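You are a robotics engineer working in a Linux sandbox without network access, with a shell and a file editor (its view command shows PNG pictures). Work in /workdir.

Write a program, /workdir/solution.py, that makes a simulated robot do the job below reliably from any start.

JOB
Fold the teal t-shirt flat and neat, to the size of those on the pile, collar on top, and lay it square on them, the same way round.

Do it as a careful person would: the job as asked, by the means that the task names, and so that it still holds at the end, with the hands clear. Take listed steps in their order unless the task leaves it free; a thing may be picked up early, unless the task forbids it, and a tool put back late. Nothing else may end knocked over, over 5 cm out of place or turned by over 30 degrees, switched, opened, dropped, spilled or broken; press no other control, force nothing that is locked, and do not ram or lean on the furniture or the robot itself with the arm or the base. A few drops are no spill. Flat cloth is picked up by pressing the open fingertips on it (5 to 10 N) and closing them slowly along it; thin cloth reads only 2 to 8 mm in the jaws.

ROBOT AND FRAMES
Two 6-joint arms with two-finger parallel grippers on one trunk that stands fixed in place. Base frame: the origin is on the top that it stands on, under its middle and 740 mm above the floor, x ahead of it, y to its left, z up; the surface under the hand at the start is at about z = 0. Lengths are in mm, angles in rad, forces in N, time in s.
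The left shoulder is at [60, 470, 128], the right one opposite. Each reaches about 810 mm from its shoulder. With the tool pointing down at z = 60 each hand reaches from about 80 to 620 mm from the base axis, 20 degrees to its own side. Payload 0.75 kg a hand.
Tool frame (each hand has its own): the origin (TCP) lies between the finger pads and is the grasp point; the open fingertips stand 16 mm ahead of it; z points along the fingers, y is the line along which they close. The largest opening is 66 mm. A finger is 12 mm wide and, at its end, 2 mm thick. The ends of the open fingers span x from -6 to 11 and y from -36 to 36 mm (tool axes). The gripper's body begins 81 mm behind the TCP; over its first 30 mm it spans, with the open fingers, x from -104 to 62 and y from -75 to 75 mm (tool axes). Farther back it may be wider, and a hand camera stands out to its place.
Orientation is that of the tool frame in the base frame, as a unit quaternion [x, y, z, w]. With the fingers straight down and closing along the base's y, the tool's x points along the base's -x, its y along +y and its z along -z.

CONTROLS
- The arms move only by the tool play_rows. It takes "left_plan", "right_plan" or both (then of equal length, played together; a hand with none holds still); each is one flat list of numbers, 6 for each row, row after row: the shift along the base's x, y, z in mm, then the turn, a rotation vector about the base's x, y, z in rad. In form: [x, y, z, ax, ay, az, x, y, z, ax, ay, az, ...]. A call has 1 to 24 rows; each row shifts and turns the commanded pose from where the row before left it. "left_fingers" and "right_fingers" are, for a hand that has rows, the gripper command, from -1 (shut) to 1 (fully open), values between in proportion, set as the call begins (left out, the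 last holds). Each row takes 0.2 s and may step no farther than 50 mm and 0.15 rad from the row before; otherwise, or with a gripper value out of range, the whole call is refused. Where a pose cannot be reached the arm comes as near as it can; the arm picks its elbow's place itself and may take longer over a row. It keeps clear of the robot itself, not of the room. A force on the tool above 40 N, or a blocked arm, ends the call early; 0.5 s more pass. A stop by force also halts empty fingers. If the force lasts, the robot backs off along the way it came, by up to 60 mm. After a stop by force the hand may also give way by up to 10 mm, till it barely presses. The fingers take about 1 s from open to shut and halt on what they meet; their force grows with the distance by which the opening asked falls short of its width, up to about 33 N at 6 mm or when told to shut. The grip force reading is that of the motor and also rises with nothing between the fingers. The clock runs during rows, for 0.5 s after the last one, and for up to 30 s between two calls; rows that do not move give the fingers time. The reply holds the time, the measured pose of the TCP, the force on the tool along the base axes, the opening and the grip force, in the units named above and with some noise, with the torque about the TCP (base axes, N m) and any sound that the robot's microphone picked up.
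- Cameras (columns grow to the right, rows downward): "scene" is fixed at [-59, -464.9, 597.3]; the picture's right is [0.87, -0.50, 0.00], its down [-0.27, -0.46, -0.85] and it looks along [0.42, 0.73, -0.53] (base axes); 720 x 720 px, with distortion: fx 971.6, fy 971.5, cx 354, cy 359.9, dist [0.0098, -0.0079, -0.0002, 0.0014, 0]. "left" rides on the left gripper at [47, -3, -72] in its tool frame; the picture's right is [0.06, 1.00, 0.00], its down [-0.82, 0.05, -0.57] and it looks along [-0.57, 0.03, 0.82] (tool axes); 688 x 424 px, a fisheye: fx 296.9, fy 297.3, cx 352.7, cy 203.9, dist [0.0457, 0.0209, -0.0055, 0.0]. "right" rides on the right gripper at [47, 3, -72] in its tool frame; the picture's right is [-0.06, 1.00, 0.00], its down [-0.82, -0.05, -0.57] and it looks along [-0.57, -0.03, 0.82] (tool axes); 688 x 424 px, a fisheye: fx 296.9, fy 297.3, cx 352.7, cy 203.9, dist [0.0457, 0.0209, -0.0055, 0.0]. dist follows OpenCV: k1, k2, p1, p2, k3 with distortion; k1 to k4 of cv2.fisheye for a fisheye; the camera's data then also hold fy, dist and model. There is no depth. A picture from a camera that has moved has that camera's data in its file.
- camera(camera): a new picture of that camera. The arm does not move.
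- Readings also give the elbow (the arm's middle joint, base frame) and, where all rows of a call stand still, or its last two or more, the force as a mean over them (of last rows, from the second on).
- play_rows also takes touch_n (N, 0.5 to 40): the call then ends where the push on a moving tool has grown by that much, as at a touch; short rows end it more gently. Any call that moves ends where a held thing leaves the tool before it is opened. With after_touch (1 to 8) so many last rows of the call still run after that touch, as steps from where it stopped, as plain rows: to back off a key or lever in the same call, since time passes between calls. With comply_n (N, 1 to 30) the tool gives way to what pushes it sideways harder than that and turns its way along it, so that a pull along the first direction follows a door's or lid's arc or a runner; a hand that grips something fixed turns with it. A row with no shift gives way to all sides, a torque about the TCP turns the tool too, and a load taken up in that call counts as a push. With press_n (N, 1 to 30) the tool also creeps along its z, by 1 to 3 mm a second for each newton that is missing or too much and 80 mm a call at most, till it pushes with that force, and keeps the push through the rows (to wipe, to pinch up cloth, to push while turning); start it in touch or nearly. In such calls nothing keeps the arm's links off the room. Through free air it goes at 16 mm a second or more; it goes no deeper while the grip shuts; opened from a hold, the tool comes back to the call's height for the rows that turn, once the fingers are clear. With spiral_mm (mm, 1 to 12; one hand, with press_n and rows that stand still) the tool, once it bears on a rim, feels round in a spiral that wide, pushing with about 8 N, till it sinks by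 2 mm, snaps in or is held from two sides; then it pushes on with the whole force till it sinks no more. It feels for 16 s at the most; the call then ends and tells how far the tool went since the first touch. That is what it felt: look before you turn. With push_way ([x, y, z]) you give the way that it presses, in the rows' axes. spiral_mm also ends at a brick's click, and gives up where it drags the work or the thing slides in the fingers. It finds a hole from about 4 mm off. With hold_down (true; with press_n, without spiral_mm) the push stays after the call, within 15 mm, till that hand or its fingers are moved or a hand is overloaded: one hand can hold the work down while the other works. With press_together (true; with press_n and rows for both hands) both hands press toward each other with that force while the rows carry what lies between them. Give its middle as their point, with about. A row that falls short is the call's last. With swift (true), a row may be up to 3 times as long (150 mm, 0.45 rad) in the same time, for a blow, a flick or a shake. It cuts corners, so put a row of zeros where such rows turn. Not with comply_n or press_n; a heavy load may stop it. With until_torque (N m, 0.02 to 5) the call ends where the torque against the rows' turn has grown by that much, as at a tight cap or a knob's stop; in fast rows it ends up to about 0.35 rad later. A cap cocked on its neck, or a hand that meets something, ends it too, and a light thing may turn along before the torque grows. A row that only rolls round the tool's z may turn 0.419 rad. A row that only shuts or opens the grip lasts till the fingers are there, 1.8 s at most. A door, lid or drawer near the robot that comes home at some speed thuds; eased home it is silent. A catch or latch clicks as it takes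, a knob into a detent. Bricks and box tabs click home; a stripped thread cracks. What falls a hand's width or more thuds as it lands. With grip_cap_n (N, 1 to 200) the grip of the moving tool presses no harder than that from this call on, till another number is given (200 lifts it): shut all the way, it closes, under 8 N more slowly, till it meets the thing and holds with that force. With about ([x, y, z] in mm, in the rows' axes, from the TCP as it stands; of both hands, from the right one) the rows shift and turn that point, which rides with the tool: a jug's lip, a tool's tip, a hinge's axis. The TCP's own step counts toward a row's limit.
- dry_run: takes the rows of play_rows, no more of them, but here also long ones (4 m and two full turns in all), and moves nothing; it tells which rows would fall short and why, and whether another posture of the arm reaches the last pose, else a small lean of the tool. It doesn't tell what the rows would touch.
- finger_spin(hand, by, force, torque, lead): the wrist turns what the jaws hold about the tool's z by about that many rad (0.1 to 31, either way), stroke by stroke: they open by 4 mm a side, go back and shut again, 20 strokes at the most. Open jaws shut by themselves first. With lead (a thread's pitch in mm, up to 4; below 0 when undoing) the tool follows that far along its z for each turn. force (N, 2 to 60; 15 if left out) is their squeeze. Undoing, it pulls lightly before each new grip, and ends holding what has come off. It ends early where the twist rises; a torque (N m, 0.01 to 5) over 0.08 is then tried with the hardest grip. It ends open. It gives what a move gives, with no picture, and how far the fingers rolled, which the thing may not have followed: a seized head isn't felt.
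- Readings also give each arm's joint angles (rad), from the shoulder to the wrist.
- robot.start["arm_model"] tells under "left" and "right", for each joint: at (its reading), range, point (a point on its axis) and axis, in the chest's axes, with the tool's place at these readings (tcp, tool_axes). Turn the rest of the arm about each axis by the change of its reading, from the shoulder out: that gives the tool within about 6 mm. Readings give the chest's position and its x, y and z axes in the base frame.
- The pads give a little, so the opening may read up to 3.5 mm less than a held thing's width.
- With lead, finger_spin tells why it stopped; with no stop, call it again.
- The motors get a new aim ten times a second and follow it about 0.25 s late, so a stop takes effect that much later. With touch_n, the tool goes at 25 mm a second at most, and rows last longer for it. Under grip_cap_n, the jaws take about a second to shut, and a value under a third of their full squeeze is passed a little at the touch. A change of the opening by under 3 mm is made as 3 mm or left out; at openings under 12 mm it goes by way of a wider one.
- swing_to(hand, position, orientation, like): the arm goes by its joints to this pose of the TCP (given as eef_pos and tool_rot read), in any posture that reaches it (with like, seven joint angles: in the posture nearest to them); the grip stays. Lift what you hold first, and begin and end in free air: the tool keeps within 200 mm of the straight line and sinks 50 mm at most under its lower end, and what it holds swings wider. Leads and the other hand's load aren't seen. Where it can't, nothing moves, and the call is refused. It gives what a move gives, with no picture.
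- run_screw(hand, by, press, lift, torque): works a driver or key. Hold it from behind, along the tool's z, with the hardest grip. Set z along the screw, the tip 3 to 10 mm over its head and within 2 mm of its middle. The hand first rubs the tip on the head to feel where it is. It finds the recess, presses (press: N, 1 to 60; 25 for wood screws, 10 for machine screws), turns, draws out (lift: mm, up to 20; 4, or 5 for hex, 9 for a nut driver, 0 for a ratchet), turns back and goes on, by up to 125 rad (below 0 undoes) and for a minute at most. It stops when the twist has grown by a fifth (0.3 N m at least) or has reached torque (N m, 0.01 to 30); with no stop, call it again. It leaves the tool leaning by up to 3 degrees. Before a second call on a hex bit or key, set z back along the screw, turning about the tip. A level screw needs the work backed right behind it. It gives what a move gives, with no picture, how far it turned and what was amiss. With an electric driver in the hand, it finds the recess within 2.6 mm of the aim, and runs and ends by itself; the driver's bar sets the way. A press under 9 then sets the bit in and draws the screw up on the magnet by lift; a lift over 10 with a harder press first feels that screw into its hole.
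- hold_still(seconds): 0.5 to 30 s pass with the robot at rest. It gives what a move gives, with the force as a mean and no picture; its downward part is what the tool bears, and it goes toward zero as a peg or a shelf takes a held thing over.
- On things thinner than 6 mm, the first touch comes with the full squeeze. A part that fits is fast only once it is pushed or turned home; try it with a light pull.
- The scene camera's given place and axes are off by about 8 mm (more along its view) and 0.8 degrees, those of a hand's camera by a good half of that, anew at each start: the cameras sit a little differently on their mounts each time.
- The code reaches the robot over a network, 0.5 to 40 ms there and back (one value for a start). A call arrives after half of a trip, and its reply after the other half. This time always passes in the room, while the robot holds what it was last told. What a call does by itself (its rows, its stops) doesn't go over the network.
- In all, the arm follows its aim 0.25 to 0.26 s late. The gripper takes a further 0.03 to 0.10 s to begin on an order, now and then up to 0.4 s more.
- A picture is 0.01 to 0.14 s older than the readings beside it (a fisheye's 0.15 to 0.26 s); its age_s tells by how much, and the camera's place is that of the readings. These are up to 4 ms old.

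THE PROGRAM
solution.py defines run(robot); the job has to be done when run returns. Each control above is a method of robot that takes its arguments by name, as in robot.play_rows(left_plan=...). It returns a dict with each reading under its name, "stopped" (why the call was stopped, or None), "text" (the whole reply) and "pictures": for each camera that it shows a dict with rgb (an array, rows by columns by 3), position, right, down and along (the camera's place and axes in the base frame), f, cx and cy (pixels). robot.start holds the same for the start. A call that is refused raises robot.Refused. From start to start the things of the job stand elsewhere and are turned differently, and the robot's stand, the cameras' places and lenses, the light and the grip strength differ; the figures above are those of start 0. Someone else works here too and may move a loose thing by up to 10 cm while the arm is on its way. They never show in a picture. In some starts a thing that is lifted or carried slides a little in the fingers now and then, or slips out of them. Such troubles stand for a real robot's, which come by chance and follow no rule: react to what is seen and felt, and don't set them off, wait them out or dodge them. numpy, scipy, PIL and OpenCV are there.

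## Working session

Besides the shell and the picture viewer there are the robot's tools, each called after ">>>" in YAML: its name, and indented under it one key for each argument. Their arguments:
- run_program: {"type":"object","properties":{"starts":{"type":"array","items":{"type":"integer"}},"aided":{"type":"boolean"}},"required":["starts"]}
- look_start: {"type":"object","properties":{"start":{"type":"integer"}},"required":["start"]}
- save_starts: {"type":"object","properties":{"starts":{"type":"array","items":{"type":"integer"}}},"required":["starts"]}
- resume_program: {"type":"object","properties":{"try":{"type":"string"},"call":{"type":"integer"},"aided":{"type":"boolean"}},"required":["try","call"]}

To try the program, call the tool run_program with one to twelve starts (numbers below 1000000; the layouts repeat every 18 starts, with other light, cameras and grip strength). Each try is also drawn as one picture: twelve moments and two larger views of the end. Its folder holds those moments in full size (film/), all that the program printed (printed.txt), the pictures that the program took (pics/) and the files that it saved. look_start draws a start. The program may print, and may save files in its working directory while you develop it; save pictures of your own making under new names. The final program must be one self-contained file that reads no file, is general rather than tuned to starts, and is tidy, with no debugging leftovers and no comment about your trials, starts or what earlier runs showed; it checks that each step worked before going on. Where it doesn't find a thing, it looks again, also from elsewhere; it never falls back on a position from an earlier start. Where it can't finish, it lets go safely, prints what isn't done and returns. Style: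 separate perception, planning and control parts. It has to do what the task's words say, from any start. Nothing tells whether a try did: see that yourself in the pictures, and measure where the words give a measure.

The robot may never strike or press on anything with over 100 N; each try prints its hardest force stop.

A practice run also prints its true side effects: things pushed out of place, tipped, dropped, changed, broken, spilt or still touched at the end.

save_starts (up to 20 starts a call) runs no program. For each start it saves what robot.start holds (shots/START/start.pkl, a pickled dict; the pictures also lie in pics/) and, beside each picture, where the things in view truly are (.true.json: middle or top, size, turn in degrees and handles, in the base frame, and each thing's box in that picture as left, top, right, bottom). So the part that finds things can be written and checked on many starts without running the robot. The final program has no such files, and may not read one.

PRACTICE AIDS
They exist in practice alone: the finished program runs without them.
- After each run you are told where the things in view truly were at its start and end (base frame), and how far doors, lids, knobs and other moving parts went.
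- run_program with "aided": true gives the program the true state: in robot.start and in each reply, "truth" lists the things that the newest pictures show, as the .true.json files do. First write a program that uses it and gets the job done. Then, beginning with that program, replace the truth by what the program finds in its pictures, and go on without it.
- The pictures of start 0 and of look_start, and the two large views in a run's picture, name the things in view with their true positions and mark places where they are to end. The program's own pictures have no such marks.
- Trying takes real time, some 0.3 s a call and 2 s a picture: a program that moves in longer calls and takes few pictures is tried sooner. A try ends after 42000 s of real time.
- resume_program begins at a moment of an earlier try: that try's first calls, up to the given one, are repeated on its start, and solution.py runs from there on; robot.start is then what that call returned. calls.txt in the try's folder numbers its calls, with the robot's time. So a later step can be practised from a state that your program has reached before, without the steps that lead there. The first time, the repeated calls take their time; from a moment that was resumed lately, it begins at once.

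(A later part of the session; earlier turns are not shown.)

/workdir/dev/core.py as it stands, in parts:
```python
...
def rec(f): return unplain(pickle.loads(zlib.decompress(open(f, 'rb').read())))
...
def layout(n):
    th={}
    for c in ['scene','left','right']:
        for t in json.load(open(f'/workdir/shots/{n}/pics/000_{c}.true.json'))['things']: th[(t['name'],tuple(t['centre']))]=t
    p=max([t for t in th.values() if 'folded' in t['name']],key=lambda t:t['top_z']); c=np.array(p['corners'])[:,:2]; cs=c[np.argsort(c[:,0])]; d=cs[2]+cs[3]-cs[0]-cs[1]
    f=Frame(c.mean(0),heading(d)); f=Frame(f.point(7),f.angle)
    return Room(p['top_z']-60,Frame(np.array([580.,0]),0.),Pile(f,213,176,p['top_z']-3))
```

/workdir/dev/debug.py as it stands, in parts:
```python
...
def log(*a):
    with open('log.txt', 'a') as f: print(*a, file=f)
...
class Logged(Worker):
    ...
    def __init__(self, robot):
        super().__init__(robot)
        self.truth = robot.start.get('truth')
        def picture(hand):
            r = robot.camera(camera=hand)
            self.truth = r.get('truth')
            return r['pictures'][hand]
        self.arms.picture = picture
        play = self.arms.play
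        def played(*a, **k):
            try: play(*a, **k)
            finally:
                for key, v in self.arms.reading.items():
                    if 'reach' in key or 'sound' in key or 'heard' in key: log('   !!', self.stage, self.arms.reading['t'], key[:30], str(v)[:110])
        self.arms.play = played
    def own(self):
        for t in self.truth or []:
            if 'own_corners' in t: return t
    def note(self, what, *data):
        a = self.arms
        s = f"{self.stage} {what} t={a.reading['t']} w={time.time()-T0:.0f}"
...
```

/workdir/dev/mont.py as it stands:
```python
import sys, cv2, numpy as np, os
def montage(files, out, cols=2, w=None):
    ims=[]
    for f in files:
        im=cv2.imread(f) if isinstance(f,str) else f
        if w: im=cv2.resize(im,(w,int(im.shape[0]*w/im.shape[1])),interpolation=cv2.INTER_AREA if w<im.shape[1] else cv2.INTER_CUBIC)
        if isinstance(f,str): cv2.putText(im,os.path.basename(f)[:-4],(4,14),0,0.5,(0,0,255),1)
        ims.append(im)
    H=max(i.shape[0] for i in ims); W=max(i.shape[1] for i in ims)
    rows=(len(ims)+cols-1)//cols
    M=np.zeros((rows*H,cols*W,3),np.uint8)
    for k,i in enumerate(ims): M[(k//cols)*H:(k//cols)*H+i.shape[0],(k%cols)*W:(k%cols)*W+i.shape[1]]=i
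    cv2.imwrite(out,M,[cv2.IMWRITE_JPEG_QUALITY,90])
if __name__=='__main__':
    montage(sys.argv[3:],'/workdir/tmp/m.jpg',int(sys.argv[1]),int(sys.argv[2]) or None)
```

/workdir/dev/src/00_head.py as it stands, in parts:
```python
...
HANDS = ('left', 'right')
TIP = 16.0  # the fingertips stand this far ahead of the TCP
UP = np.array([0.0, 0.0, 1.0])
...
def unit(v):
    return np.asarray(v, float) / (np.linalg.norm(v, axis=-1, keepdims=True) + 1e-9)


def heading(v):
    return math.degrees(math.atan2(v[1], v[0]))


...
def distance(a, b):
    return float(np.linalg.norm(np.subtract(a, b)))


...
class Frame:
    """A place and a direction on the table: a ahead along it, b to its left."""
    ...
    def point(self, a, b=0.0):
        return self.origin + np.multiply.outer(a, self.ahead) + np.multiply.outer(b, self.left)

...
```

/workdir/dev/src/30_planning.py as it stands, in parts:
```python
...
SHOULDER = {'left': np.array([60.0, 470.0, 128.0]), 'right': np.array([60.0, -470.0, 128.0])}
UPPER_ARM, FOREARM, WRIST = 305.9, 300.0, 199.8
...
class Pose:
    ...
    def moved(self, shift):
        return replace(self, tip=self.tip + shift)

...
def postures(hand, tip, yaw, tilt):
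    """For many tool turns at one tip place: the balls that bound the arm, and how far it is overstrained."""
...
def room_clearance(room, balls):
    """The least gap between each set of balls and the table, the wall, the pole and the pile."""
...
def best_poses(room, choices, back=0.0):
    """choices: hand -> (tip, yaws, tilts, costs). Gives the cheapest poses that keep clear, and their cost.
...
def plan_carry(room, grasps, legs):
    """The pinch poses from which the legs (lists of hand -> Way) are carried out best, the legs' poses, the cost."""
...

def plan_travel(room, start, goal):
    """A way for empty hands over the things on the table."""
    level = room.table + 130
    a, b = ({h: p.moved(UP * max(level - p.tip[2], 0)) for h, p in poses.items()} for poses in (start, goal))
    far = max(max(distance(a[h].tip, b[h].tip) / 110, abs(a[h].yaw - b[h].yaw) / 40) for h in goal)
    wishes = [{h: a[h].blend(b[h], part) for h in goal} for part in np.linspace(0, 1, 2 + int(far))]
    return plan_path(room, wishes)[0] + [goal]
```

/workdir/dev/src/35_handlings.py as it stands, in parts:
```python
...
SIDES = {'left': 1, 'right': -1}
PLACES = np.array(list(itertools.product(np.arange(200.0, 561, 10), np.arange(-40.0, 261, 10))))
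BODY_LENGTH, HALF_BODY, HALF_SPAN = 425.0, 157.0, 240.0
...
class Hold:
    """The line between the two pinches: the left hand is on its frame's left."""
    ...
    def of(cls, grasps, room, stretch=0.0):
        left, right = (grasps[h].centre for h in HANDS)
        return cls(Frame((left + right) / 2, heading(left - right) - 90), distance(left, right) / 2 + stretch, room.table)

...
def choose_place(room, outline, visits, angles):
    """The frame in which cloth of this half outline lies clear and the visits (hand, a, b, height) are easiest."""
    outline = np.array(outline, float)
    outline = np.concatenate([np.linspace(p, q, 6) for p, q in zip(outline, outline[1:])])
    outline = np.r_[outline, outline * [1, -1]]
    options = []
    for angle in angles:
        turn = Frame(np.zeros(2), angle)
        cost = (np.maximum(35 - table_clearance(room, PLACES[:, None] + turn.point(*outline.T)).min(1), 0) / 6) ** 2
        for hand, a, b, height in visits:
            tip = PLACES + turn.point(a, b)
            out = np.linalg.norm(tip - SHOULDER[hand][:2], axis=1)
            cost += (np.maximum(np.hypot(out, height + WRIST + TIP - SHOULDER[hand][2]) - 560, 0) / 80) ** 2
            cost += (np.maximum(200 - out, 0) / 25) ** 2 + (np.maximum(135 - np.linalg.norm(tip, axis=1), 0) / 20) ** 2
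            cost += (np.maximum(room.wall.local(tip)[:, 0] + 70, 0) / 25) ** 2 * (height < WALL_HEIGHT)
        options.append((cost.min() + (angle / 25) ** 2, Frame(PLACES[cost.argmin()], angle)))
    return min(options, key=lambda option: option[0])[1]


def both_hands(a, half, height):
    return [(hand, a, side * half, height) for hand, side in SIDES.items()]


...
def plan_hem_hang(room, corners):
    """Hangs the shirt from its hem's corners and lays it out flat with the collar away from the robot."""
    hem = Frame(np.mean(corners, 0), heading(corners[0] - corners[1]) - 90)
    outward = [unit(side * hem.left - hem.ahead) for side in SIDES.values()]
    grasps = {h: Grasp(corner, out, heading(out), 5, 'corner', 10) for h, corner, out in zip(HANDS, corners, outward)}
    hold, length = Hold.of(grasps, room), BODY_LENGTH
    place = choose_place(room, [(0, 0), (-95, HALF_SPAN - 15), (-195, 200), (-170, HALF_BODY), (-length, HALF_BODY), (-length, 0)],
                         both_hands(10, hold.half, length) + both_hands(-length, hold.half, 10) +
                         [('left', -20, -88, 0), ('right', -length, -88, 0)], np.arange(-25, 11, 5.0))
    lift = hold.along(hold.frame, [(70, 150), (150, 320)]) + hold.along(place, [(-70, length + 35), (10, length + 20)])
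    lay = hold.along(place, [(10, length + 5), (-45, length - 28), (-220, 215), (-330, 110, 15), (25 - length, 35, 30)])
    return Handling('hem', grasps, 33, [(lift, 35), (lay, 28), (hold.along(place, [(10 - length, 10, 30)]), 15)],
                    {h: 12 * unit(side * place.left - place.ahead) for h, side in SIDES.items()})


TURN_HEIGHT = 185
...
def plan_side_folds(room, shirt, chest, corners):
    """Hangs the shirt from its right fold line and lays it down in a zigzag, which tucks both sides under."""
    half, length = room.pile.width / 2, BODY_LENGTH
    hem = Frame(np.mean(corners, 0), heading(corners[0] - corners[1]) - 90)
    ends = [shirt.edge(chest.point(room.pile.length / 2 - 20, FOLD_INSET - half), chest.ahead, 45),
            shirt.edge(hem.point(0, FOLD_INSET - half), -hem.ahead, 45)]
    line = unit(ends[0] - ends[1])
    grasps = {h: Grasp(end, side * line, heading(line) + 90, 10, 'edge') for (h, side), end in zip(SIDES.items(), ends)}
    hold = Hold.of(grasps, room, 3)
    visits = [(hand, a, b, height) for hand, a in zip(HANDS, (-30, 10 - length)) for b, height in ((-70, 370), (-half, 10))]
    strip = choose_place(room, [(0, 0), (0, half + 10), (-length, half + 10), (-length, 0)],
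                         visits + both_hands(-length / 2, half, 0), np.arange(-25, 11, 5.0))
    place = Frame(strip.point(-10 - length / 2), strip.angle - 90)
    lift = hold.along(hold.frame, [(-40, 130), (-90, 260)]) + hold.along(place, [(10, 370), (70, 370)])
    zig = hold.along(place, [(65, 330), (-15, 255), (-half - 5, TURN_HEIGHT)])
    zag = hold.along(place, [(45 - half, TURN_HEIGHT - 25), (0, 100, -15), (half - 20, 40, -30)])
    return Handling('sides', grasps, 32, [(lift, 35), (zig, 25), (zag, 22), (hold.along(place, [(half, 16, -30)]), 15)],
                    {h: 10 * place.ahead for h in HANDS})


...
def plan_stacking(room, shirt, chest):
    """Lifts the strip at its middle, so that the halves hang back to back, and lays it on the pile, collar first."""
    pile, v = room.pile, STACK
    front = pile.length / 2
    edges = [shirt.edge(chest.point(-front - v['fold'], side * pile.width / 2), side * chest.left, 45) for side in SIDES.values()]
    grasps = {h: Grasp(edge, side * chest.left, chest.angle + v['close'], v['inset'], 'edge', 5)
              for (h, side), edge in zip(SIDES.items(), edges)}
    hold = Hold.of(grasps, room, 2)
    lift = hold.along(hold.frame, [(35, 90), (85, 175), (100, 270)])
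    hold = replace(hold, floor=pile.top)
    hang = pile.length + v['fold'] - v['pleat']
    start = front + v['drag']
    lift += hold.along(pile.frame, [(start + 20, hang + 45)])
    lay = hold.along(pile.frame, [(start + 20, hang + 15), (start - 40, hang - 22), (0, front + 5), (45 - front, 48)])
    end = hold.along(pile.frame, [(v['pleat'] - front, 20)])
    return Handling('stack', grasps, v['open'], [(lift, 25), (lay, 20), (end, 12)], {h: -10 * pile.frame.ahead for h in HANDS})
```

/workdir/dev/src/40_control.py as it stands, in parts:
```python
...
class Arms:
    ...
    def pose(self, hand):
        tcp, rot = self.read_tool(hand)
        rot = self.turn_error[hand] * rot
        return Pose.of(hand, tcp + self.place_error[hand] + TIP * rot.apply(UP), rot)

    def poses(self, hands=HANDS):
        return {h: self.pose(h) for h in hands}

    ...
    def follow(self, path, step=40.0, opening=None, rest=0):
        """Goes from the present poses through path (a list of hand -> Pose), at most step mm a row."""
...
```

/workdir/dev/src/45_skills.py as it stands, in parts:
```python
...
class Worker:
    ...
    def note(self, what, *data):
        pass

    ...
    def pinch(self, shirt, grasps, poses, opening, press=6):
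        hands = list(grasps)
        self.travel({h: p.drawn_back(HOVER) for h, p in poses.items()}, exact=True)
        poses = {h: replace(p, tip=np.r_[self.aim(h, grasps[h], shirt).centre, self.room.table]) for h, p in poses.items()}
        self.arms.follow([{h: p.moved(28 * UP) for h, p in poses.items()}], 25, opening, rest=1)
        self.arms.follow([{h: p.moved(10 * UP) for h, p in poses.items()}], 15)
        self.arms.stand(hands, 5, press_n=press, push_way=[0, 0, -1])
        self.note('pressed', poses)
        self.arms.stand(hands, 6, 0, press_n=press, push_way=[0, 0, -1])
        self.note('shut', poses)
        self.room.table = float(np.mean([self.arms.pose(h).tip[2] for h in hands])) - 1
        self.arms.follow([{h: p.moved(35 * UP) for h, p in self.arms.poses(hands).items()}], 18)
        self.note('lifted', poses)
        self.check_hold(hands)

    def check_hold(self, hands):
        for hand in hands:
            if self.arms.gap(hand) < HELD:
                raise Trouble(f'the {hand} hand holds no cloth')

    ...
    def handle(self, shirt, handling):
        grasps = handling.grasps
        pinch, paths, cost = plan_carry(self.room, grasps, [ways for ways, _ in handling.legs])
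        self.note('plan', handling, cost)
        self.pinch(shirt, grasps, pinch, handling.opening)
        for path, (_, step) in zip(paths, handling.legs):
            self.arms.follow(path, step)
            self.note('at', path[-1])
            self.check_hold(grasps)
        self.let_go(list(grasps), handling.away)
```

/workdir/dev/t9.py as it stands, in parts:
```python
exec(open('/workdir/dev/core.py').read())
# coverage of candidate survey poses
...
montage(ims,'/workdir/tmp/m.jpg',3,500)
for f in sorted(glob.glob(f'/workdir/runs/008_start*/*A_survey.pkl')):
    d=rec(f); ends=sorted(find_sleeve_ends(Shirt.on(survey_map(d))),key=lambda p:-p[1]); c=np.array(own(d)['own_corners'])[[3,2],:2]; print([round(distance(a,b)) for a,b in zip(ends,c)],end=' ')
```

```bash
cd /workdir && python3 - <<'E'
def sub(f,a,b):
    s=open(f).read(); assert a in s,(f,a); open(f,'w').write(s.replace(a,b))
sub('dev/src/35_handlings.py',"outline = np.r_[outline, outline * [1, -1]]","outline = np.concatenate([outline * [1, part] for part in np.linspace(-1, 1, 7)])")
E
cat > dev/t10.py <<'E'
exec(open('/workdir/dev/core.py').read())
WALLS={}
for f in glob.glob('/workdir/runs/008_start*/*A_survey.pkl'): WALLS[int(f.split('start')[1].split('/')[0])]=rec(f)['room'].wall
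class FS:
    def __init__(s,f,half): s.f=f; s.half=half
    def edge(s,near,out,r): return near
def report(n,room,H,verbose):
    pinch,paths,cost=plan_carry(room,H.grasps,[w for w,_ in H.legs])
    e=paths[-1][-1]; print(n,H.name,round(cost),'wall',room.wall.origin.round()[0],room.wall.angle,'end',[e[h].tip.round()[:2] for h in HANDS],'yaw',[round(pinch[h].yaw) for h in HANDS],'maxtilt',[int(max(np.linalg.norm(p[h].tilt) for l in paths for p in l)) for h in HANDS])
    if cost>1000 and verbose:
        for l in [[pinch]]+paths:
            for p in l:
                c=best_poses(room,{h:(q.tip,np.array([q.yaw]),q.tilt[None],np.zeros(1)) for h,q in p.items()})[1]
                if c>500: print('    ',round(c),[(h,q.tip.round(),round(q.yaw),q.tilt,round(postures(h,q.tip,np.array([q.yaw]),q.tilt[None])[1][0]),round(room_clearance(room,postures(h,q.tip,np.array([q.yaw]),q.tilt[None])[0])[0])) for h,q in p.items()])
    return Frame((e['left'].tip+e['right'].tip)[:2]/2,heading(e['left'].tip-e['right'].tip)-90)
for n in map(int,sys.argv[1:]):
    room=layout(n); room.wall=WALLS.get(n,room.wall)
    e=report(n,room,plan_hem_hang(room,[np.array([200.,280]),np.array([205.,-10])]),1)
    chest=Frame(e.point(322),e.angle); e=report(n,room,plan_side_folds(room,FS(0,0),chest,[e.point(-3,155),e.point(-3,-155)]),1)
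    chest=Frame(e.point(-88,108),e.angle+90); report(n,room,plan_stacking(room,FS(0,0),chest),1)
E
(python3 dev/t10.py 0 1 2 3 4 5 6 7 8 > tmp/o1 & python3 dev/t10.py 9 10 11 12 13 14 15 16 17 > tmp/o2; wait); cat tmp/o1 tmp/o2 | sed 's/array//g' | cut -c1-200
```

```text
0 hem 2819 wall 638.0 3.0 end [([ 87., 217.]), ([136., -61.])] yaw [-134, -44] maxtilt [43, 79]
     1190 [('left', ([505., 291., 445.]), -125, ([ 40., -16.]), 0, 131), ('right', ([554.,  12., 445.]), -35, ([56., 56.]), 10, 110)]
     1013 [('left', ([505., 291., 430.]), -125, ([ 32., -24.]), 0, 121), ('right', ([554.,  12., 430.]), -35, ([56., 56.]), 1, 95)]
0 sides 620 wall 638.0 3.0 end [([252., 139.]), ([-140.,   70.])] yaw [-170, 190] maxtilt [30, 72]
0 stack 7339 wall 638.0 3.0 end [([  15., -189.]), ([  73., -340.])] yaw [-80, -75] maxtilt [40, 32]
     2279 [('left', ([ 20., 268.,   0.]), -80, ([ 1.6, -8.9]), 0, 51), ('right', ([ 47., 112.,   0.]), -75, ([-3.1, 11.6]), 6, 1)]
1 hem 2834 wall 612.0 -3.5 end [([114., 255.]), ([139., -27.])] yaw [-134, -44] maxtilt [48, 80]
     1185 [('left', ([538., 292., 440.]), -130, ([48.,  0.]), 0, 135), ('right', ([562.,  10., 440.]), -40, ([64., 48.]), 9, 81)]
     1012 [('left', ([538., 292., 425.]), -130, ([ 40., -16.]), 0, 129), ('right', ([562.,  10., 425.]), -40, ([64., 48.]), 1, 81)]
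1 sides 593 wall 612.0 -3.5 end [([252., 139.]), ([-140.,   70.])] yaw [-175, 185] maxtilt [30, 72]
1 stack 7264 wall 612.0 -3.5 end [([  52., -107.]), ([  64., -268.])] yaw [-80, -75] maxtilt [40, 32]
     2277 [('left', ([ 20., 268.,  -5.]), -80, ([ 1.6, -8.9]), 0, 51), ('right', ([ 47., 112.,  -5.]), -75, ([-3.1, 11.6]), 6, 1)]
2 hem 657 wall 609.0 6.5 end [([214., 344.]), ([94., 87.])] yaw [46, 136] maxtilt [64, 57]
2 sides 730 wall 609.0 6.5 end [([252., 139.]), ([-140.,   70.])] yaw [-25, 155] maxtilt [33, 72]
2 stack 7281 wall 609.0 6.5 end [([  -4., -167.]), ([  54., -318.])] yaw [-80, -75] maxtilt [33, 32]
     2277 [('left', ([ 20., 268.,  -6.]), -80, ([ 1.6, -8.9]), 0, 51), ('right', ([ 47., 112.,  -6.]), -75, ([-3.1, 11.6]), 6, 1)]
3 hem 587 wall 580.0 0.0 end [([ 87., 197.]), ([136., -81.])] yaw [-134, -44] maxtilt [43, 80]
3 sides 604 wall 580.0 0.0 end [([252., 139.]), ([-140.,   70.])] yaw [-170, 10] maxtilt [30, 72]
3 stack 8669 wall 580.0 0.0 end [([  94., -143.]), ([  28., -290.])] yaw [-80, -75] maxtilt [80, 32]
     2277 [('left', ([ 20., 268.,  -6.]), -80, ([ 1.6, -8.9]), 0, 51), ('right', ([ 47., 112.,  -6.]), -75, ([-3.1, 11.6]), 6, 1)]
     1104 [('left', ([ 310., -239.,  306.]), -114, ([ 48., -64.]), 5, 111), ('right', ([ 244., -387.,  306.]), -109, ([0., 0.]), 0, 65)]
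4 hem 583 wall 613.0 -8.0 end [([ 77., 207.]), ([126., -71.])] yaw [-134, -44] maxtilt [40, 79]
4 sides 618 wall 613.0 -8.0 end [([252., 139.]), ([-140.,   70.])] yaw [-170, 190] maxtilt [30, 72]
4 stack 7299 wall 613.0 -8.0 end [([  64., -173.]), ([ 108., -329.])] yaw [-80, -75] maxtilt [43, 32]
     2278 [('left', ([ 20., 268.,  -2.]), -80, ([ 1.6, -8.9]), 0, 51), ('right', ([ 47., 112.,  -2.]), -75, ([-3.1, 11.6]), 6, 1)]
5 hem 2972 wall 580.0 0.0 end [([125., 311.]), ([125.,  29.])] yaw [-134, -44] maxtilt [48, 79]
     1229 [('left', ([550., 311., 437.]), -135, ([48.,  0.]), 0, 118), ('right', ([550.,  29., 437.]), -45, ([56., 56.]), 11, 76)]
     1056 [('left', ([550., 311., 422.]), -135, ([ 40., -16.]), 0, 104), ('right', ([550.,  29., 422.]), -45, ([56., 56.]), 3, 61)]
5 sides 562 wall 580.0 0.0 end [([252., 139.]), ([-140.,   70.])] yaw [-180, 180] maxtilt [30, 60]
5 stack 7207 wall 580.0 0.0 end [([  84., -153.]), ([ 181., -282.])] yaw [-80, -75] maxtilt [22, 32]
     2276 [('left', ([ 20., 268.,  -8.]), -80, ([ 1.6, -8.9]), 0, 51), ('right', ([ 47., 112.,  -8.]), -75, ([-3.1, 11.6]), 6, 1)]
6 hem 692 wall 595.0 0.5 end [([214., 344.]), ([94., 87.])] yaw [46, 136] maxtilt [68, 58]
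6 sides 759 wall 595.0 0.5 end [([252., 139.]), ([-140.,   70.])] yaw [-25, 150] maxtilt [40, 72]
6 stack 7314 wall 595.0 0.5 end [([ -5., -96.]), ([  12., -258.])] yaw [-80, -75] maxtilt [32, 32]
     2279 [('left', ([ 20., 268.,  -1.]), -80, ([ 1.6, -8.9]), 0, 51), ('right', ([ 47., 112.,  -1.]), -75, ([-3.1, 11.6]), 6, 1)]
7 hem 552 wall 598.0 2.5 end [([ 77., 177.]), ([ 126., -101.])] yaw [-134, -44] maxtilt [43, 73]
7 sides 637 wall 598.0 2.5 end [([252., 139.]), ([-140.,   70.])] yaw [-170, 190] maxtilt [30, 72]
7 stack 7339 wall 598.0 2.5 end [([  90., -176.]), ([ 117., -336.])] yaw [-80, -75] maxtilt [53, 32]
     2278 [('left', ([ 20., 268.,  -3.]), -80, ([ 1.6, -8.9]), 0, 51), ('right', ([ 47., 112.,  -3.]), -75, ([-3.1, 11.6]), 6, 1)]
8 hem 657 wall 580.0 0.0 end [([214., 344.]), ([94., 87.])] yaw [46, 136] maxtilt [64, 57]
8 sides 733 wall 580.0 0.0 end [([252., 139.]), ([-140.,   70.])] yaw [-205, 155] maxtilt [35, 72]
8 stack 7262 wall 580.0 0.0 end [([  24., -118.]), ([  45., -279.])] yaw [-80, -75] maxtilt [35, 32]
     2277 [('left', ([ 20., 268.,  -6.]), -80, ([ 1.6, -8.9]), 0, 51), ('right', ([ 47., 112.,  -6.]), -75, ([-3.1, 11.6]), 6, 1)]
9 hem 584 wall 580.0 0.0 end [([ 77., 187.]), ([126., -91.])] yaw [-134, -44] maxtilt [43, 80]
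9 sides 644 wall 580.0 0.0 end [([252., 139.]), ([-140.,   70.])] yaw [-170, 10] maxtilt [30, 72]
9 stack 7525 wall 580.0 0.0 end [([  16., -128.]), ([ -36., -281.])] yaw [-80, -75] maxtilt [60, 40]
     2279 [('left', ([ 20., 268.,   0.]), -80, ([ 1.6, -8.9]), 0, 51), ('right', ([ 47., 112.,   0.]), -75, ([-3.1, 11.6]), 6, 1)]
10 hem 657 wall 580.0 0.0 end [([214., 344.]), ([94., 87.])] yaw [46, 136] maxtilt [64, 57]
10 sides 719 wall 580.0 0.0 end [([252., 139.]), ([-140.,   70.])] yaw [-205, 155] maxtilt [35, 60]
10 stack 7276 wall 580.0 0.0 end [([  19., -180.]), ([  83., -329.])] yaw [-80, -75] maxtilt [32, 32]
     2276 [('left', ([ 20., 268.,  -8.]), -80, ([ 1.6, -8.9]), 0, 51), ('right', ([ 47., 112.,  -8.]), -75, ([-3.1, 11.6]), 6, 1)]
11 hem 622 wall 610.0 -7.5 end [([104., 235.]), ([129., -47.])] yaw [-134, -44] maxtilt [46, 80]
11 sides 624 wall 610.0 -7.5 end [([252., 139.]), ([-140.,   70.])] yaw [-175, 185] maxtilt [30, 72]
11 stack 7363 wall 610.0 -7.5 end [([ 18., -98.]), ([  -9., -257.])] yaw [-80, -75] maxtilt [46, 32]
     2278 [('left', ([ 20., 268.,  -3.]), -80, ([ 1.6, -8.9]), 0, 51), ('right', ([ 47., 112.,  -3.]), -75, ([-3.1, 11.6]), 6, 1)]
12 hem 617 wall 578.0 -11.0 end [([104., 235.]), ([129., -47.])] yaw [-134, -44] maxtilt [48, 79]
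12 sides 617 wall 578.0 -11.0 end [([252., 139.]), ([-140.,   70.])] yaw [-175, 5] maxtilt [30, 72]
12 stack 7428 wall 578.0 -11.0 end [([  65., -101.]), ([   8., -252.])] yaw [-80, -75] maxtilt [58, 32]
     2277 [('left', ([ 20., 268.,  -6.]), -80, ([ 1.6, -8.9]), 0, 51), ('right', ([ 47., 112.,  -6.]), -75, ([-3.1, 11.6]), 6, 1)]
13 hem 605 wall 593.0 -11.5 end [([ 87., 187.]), ([136., -91.])] yaw [-134, -44] maxtilt [45, 80]
13 sides 636 wall 593.0 -11.5 end [([252., 139.]), ([-140.,   70.])] yaw [10, 190] maxtilt [30, 72]
13 stack 7459 wall 593.0 -11.5 end [([  55., -143.]), ([  19., -301.])] yaw [-80, -75] maxtilt [64, 32]
     2279 [('left', ([ 20., 268.,  -1.]), -80, ([ 1.6, -8.9]), 0, 51), ('right', ([ 47., 112.,  -1.]), -75, ([-3.1, 11.6]), 6, 1)]
14 hem 543 wall 580.0 0.0 end [([ 77., 197.]), ([126., -81.])] yaw [-134, -44] maxtilt [40, 80]
14 sides 580 wall 580.0 0.0 end [([252., 139.]), ([-140.,   70.])] yaw [-170, 10] maxtilt [30, 64]
14 stack 7296 wall 580.0 0.0 end [([  74., -160.]), ([ 100., -320.])] yaw [-80, -75] maxtilt [46, 32]
     2270 [('left', ([ 20., 268., -10.]), -80, ([  2.1, -11.8]), 0, 51), ('right', ([ 47., 112., -10.]), -75, ([-3.1, 11.6]), 6, 1)]
15 hem 587 wall 620.0 -5.5 end [([ 87., 197.]), ([136., -81.])] yaw [-134, -44] maxtilt [43, 79]
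15 sides 624 wall 620.0 -5.5 end [([252., 139.]), ([-140.,   70.])] yaw [10, 190] maxtilt [30, 72]
15 stack 7501 wall 620.0 -5.5 end [([  31., -114.]), ([ -28., -265.])] yaw [-80, -75] maxtilt [60, 40]
     2278 [('left', ([ 20., 268.,  -3.]), -80, ([ 1.6, -8.9]), 0, 51), ('right', ([ 47., 112.,  -3.]), -75, ([-3.1, 11.6]), 6, 1)]
16 hem 562 wall 616.0 -3.0 end [([ 77., 177.]), ([ 126., -101.])] yaw [-134, -44] maxtilt [43, 73]
16 sides 637 wall 616.0 -3.0 end [([252., 139.]), ([-140.,   70.])] yaw [-170, 190] maxtilt [30, 72]
16 stack 7448 wall 616.0 -3.0 end [([  68., -166.]), ([  42., -326.])] yaw [-80, -75] maxtilt [65, 32]
     2278 [('left', ([ 20., 268.,  -2.]), -80, ([ 1.6, -8.9]), 0, 51), ('right', ([ 47., 112.,  -2.]), -75, ([-3.1, 11.6]), 6, 1)]
17 hem 4076 wall 580.0 0.0 end [([ 87., 277.]), ([136.,  -1.])] yaw [-134, -44] maxtilt [40, 80]
     1805 [('left', ([505., 351., 439.]), -125, ([40.,  0.]), 0, 124), ('right', ([554.,  72., 439.]), -35, ([48., 64.]), 40, 66)]
     1641 [('left', ([505., 351., 424.]), -125, ([32., -8.]), 0, 114), ('right', ([554.,  72., 424.]), -35, ([48., 64.]), 32, 60)]
17 sides 596 wall 580.0 0.0 end [([252., 139.]), ([-140.,   70.])] yaw [-170, 190] maxtilt [30, 72]
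17 stack 7215 wall 580.0 0.0 end [([  72., -112.]), ([ 121., -267.])] yaw [-80, -75] maxtilt [32, 32]
     2277 [('left', ([ 20., 268.,  -6.]), -80, ([ 1.6, -8.9]), 0, 51), ('right', ([ 47., 112.,  -6.]), -75, ([-3.1, 11.6]), 6, 1)]
```

```bash
cd /workdir && cat > dev/dist.py <<'E'
import re,sys,numpy as np
run,st=sys.argv[1:3]
for s in sys.argv[3:]:
    out=[]
    for l in open(f'/workdir/runs/{run}_start{s}/log.txt'):
        if l.startswith((st+' at',st+' shut')):
            m=re.findall(r'\| ([lr]) \[([^\]]*)\] e=\[([^\]]*)\].*?g=([\d.]+)',l)
            p=[np.array(a.split(),float)+np.array(b.split(),float) for _,a,b,_ in m]; e=[np.array(b.split(),float) for _,a,b,_ in m]
            out.append(f"{np.linalg.norm(p[0]-p[1]):.0f}(dz{e[0][2]:+.0f}{e[1][2]:+.0f})")
    print(s,' '.join(out),'g',[x[3] for x in m])
E
python3 dev/dist.py 008 J 0 1 11 2 4 12 13 6 15 16
```

```text
0 385(dz+1+3) 393(dz+10+4) 390(dz+6+7) 394(dz-4-5) 391(dz-0+3) g ['1.9', '2.6']
1 387(dz+1+1) 398(dz+19+3) 402(dz+3+15) 397(dz-6-9) 405(dz+3+7) g ['3.8', '2.3']
11 394(dz+1+1) 401(dz+14+6) 405(dz+7+13) 407(dz-9-10) 406(dz+1+2) g ['2.1', '2.3']
2 377(dz-1+0) 358(dz+22+12) 375(dz+2+2) 384(dz-7-3) 373(dz+5+5) g ['2.9', '4.2']
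4 401(dz+3-1) 381(dz+0+12) 397(dz+8-3) 396(dz-8+1) 394(dz+8+6) g ['2.2', '3.4']
12 387(dz+3+2) 386(dz+13+10) 399(dz+8-1) 408(dz-7+0) 401(dz+6+6) g ['2.2', '2.2']
13 391(dz+6-0) 392(dz-5+11) 411(dz+14-2) 414(dz-9+0) 407(dz+2+6) g ['2.0', '1.6']
6 379(dz+2+1) 374(dz+20+13) 396(dz+2-1) 395(dz-1-8) g ['3.6', '1.7']
15 383(dz+5-2) 374(dz+13+13) 396(dz-2-2) 392(dz-2-1) g ['2.4', '2.4']
16 375(dz+3-1) 362(dz+19+15) 387(dz-0-4) 380(dz-4-1) g ['2.3', '2.7']
```

```bash
cd /workdir && python3 - <<'E'
def sub(f,a,b):
    s=open(f).read(); assert a in s,(f,a); open(f,'w').write(s.replace(a,b))
f='dev/src/35_handlings.py'
sub(f,"np.arange(200.0, 561, 10), np.arange(-40.0, 261, 10)","np.arange(420.0, 561, 10), np.arange(-40.0, 261, 10)")
sub(f,"np.maximum(35 - table_clearance","np.maximum(30 - table_clearance")
sub(f,"""            cost += (np.maximum(np.hypot(out, height + WRIST + TIP - SHOULDER[hand][2]) - 560, 0) / 80) ** 2
""","""            beyond = np.hypot(out, height + WRIST + TIP - SHOULDER[hand][2]) - 560
            cost += (np.maximum(beyond, 0) / 80) ** 2 + (np.maximum(beyond - 225, 0) / 6) ** 2
""")
sub(f,"options.append((cost.min() + (angle / 25) ** 2,","options.append((cost.min(),")
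sub(f,"('right', -length, -88, 0)], np.arange(-25, 11, 5.0))","('right', -length, -88, 0)], np.arange(-25, 1, 2.5))")
sub(f,"""visits + both_hands(-length / 2, half, 0), np.arange(-25, 11, 5.0))""","""visits + both_hands(-length / 2, half, 0), np.arange(-10, 11, 2.5))""")
sub(f,"for b, height in ((-70, 370), (-half, 10))]","\n              for b, height in ((-70, 370), (half, TURN_HEIGHT), (-half, 10))]")
sub(f,"(10, length + 20)]","(10, length + 15)]")
sub(f,"start + 20, hang + 45","start + 10, hang + 40")
sub(f,"start + 20, hang + 15","start + 10, hang + 15")
f='dev/t10.py'
sub(f,"""print(n,H.name,round(cost),'wall',room.wall.origin.round()[0],room.wall.angle,'end',[e[h].tip.round()[:2] for h in HANDS],'yaw',[round(pinch[h].yaw) for h in HANDS],'maxtilt',[int(max(np.linalg.norm(p[h].tilt) for l in paths for p in l)) for h in HANDS])""",
"""print(H.name[0],round(cost),*[e[h].tip[:2].astype(int) for h in HANDS],'y',*[round(pinch[h].yaw) for h in HANDS],'t',*[int(max(np.linalg.norm(p[h].tilt) for l in paths for p in l)) for h in HANDS],end=' | ')""")
sub(f,"    room=layout(n);","    print('\\n',n,end=' '); room=layout(n);")
sub(f,"if cost>1000 and verbose","if cost>1000 and os.environ.get('V')")
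E
(python3 dev/t10.py 0 1 2 3 4 5 6 7 8 > tmp/o1 & python3 dev/t10.py 9 10 11 12 13 14 15 16 17 > tmp/o2; wait); cat tmp/o1 tmp/o2 | tr -s ' '
```

```text
 0 h 686 [200 349] [92 88] y 46 136 t 62 57 | s 792 [501 0] [110 -69] y -22 -27 t 56 56 | s 397 [ 14 -188] [ 72 -340] y -80 -80 t 40 25 | 
 1 h 664 [186 319] [101 49] y 46 136 t 60 62 | s 710 [511 29] [120 -39] y -198 -18 t 51 48 | s 333 [ 52 -106] [ 63 -268] y 100 -80 t 40 33 | 
 2 h 655 [200 349] [92 88] y 46 136 t 60 56 | s 787 [511 29] [120 -39] y -202 -27 t 51 56 | s 365 [ -3 -166] [ 54 -317] y -80 -80 t 33 32 | 
 3 h 655 [200 349] [92 88] y 46 136 t 60 56 | s 784 [501 0] [110 -69] y -202 -27 t 56 56 | s 529 [ 94 -142] [ 28 -290] y 100 -80 t 80 32 | 
 4 h 663 [200 349] [92 88] y 46 136 t 62 56 | s 782 [501 0] [110 -69] y -22 -27 t 56 56 | s 363 [ 64 -172] [ 108 -328] y -80 -80 t 43 25 | 
 5 h 727 [210 369] [102 108] y 46 136 t 60 64 | s 826 [511 59] [120 -9] y -202 -37 t 46 58 | s 307 [ 84 -152] [ 181 -282] y -80 -80 t 22 35 | 
 6 h 684 [200 349] [92 88] y 46 136 t 62 57 | s 808 [511 49] [120 -19] y -202 -27 t 51 56 | s 408 [ -5 -96] [ 11 -257] y 100 -80 t 32 35 | 
 7 h 663 [200 349] [92 88] y 46 136 t 62 56 | s 787 [501 0] [110 -69] y -202 -27 t 56 56 | s 387 [ 89 -176] [ 117 -335] y 100 -80 t 56 25 | 
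 8 h 655 [200 349] [92 88] y 46 136 t 60 56 | s 798 [511 29] [120 -39] y -202 -27 t 51 56 | s 354 [ 24 -118] [ 45 -279] y -80 -80 t 35 32 | 
 9 h 591 [121 189] [109 -93] y -134 -44 t 58 62 | s 756 [501 0] [110 -69] y -198 -2 t 56 24 | s 475 [ 15 -127] [ -35 -281] y 100 100 t 58 25 | 
 10 h 655 [200 349] [92 88] y 46 136 t 60 56 | s 784 [511 19] [120 -49] y -202 -27 t 51 56 | s 361 [ 18 -180] [ 82 -329] y -80 -80 t 32 32 | 
 11 h 663 [200 349] [92 88] y 46 136 t 62 56 | s 806 [511 19] [120 -49] y -22 -27 t 56 56 | s 397 [ 17 -97] [ -9 -257] y 100 100 t 46 28 | 
 12 h 655 [200 349] [92 88] y 46 136 t 60 56 | s 803 [511 19] [120 -49] y -202 -27 t 53 56 | s 432 [ 65 -100] [ 7 -252] y 100 -80 t 56 35 | 
 13 h 591 [121 189] [109 -93] y -134 -44 t 58 62 | s 716 [501 0] [110 -69] y -8 -2 t 56 24 | s 446 [ 55 -143] [ 18 -301] y 100 -80 t 60 25 | 
 14 h 653 [200 349] [92 88] y 46 136 t 60 56 | s 783 [501 0] [110 -69] y -202 -27 t 56 56 | s 356 [ 73 -159] [ 99 -319] y 100 -80 t 48 25 | 
 15 h 663 [200 349] [92 88] y 46 136 t 62 56 | s 790 [501 0] [110 -69] y -22 -27 t 56 56 | s 463 [ 31 -114] [ -28 -265] y 100 100 t 58 25 | 
 16 h 557 [105 171] [ 105 -111] y -134 -44 t 53 60 | s 711 [501 0] [110 -69] y -10 0 t 56 25 | s 451 [ 67 -166] [ 41 -326] y 100 -80 t 64 25 | 
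 17 h 684 [186 329] [101 59] y 46 136 t 60 62 | s 749 [521 49] [130 -19] y -198 -22 t 51 48 | s 308 [ 71 -112] [ 120 -266] y -80 -80 t 28 35 | 
```

```bash
cd /workdir && python3 - <<'E'
def sub(f,a,b):
    s=open(f).read(); assert a in s,(f,a); open(f,'w').write(s.replace(a,b))
f='dev/src/35_handlings.py'
sub(f,"((-70, 370), (half, TURN_HEIGHT), (-half, 10))","((-70, 370), (half, TURN_HEIGHT), (0, 100), (-half, 10))")
sub(f,"np.arange(-10, 11, 2.5)","np.arange(-10, 6, 2.5)")
sub(f,"hold = Hold.of(grasps, room, 3)","hold = Hold.of(grasps, room, 7)")
sub(f,"hold = Hold.of(grasps, room, 2)","hold = Hold.of(grasps, room, 4)")
f='dev/src/45_skills.py'
sub(f,"""        self.pinch(shirt, grasps, pinch, handling.opening)
        for path, (_, step) in zip(paths, handling.legs):
            self.arms.follow(path, step)
""","""        wider = span_of(self.pinch(shirt, grasps, pinch, handling.opening)) - span_of(pinch)
        for path, (_, step) in zip(paths, handling.legs):
            path = [spread(poses, wider) for poses in path]
            self.arms.follow(path, step)
            if max(distance(self.arms.pose(h).tip, p.tip) for h, p in path[-1].items()) > 7:
                self.arms.follow(path[-1:], step)
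""")
sub(f,"""        self.room.table = float(np.mean([self.arms.pose(h).tip[2] for h in hands])) - 1
        self.arms.follow([{h: p.moved(35 * UP) for h, p in self.arms.poses(hands).items()}], 18)
        self.note('lifted', poses)
        self.check_hold(hands)
""","""        pinched = self.arms.poses(hands)
        self.room.table = float(np.mean([p.tip[2] for p in pinched.values()])) - 1
        self.arms.follow([{h: p.moved(35 * UP) for h, p in pinched.items()}], 18)
        self.note('lifted', poses)
        self.check_hold(hands)
        return pinched
""")
sub('dev/src/30_planning.py',"def plan_travel(","""def span_of(poses):
    return distance(poses['left'].tip, poses['right'].tip)


def spread(poses, wider):
    half = unit(poses['left'].tip - poses['right'].tip) * wider / 2
    return {'left': poses['left'].moved(half), 'right': poses['right'].moved(-half)}


def plan_travel(""")
f='dev/debug.py'
sub(f,"""        play = self.arms.play
""","""        play = self.arms.play
        rows = robot.play_rows
        class Proxy:
            start = robot.start
            def __getattr__(_, name): return getattr(robot, name)
            def play_rows(_, **k):
                r = rows(**k)
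                with open('moves.pkl', 'ab') as f: pickle.dump((self.stage, k, {a: b for a, b in r.items() if a not in ('pictures', 'truth')}), f)
                return r
        with open('moves.pkl', 'ab') as f: pickle.dump(('start', {}, {a: b for a, b in robot.start.items() if a not in ('pictures', 'truth')}), f)
        self.arms.robot = Proxy()
""")
E
dev/build.sh e9.py; (python3 dev/fake2.py 0 6 9 > tmp/o1 2>&1 & python3 dev/fake2.py 3 5 16 > tmp/o2 2>&1; wait); cat tmp/o1 tmp/o2; grep -H '!!\|TROU\|final' tmp/fake{0,3,5,6,9,16}/log.txt | sed 's/tmp.fake//;s/.log.txt//;s/array//g;s/ t=.* w=[0-9]*//' | cut -c1-130; grep -h plan tmp/fake{0,3,5,6,9,16}/log.txt | awk '{printf "%s ",$7}'
```

```text
0 t 168.6 cpu 33
6 t 170.2 cpu 38
9 t 169.5 cpu 35
3 t 171.3 cpu 32
5 t 170.0 cpu 33
16 t 167.3 cpu 35
0:final [-0.5 -0.3] -0.26053884922451687 210.66558769919948 176.69394723924756
3:final [3.5 0.5] 0.023374086662975913 211.00234368409596 176.55911228462853
5:final [-0.5  0. ] 0.005128295590012044 210.9946361556983 175.57055917252586
6:final [-0.5  0.5] 0.039444417682220845 210.95153925647844 176.60536140362177
9:final [3.5 0.5] 0.01895023020754749 210.97678809722586 176.5850705682039
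16:final [-4.9  0.1] -0.10101542140845154 214.03872603359986 176.05716705572016
72 678 831 382 66 591 798 2852 209 767 1076 304 104 691 849 374 40 567 765 497 39 533 769 473 
```

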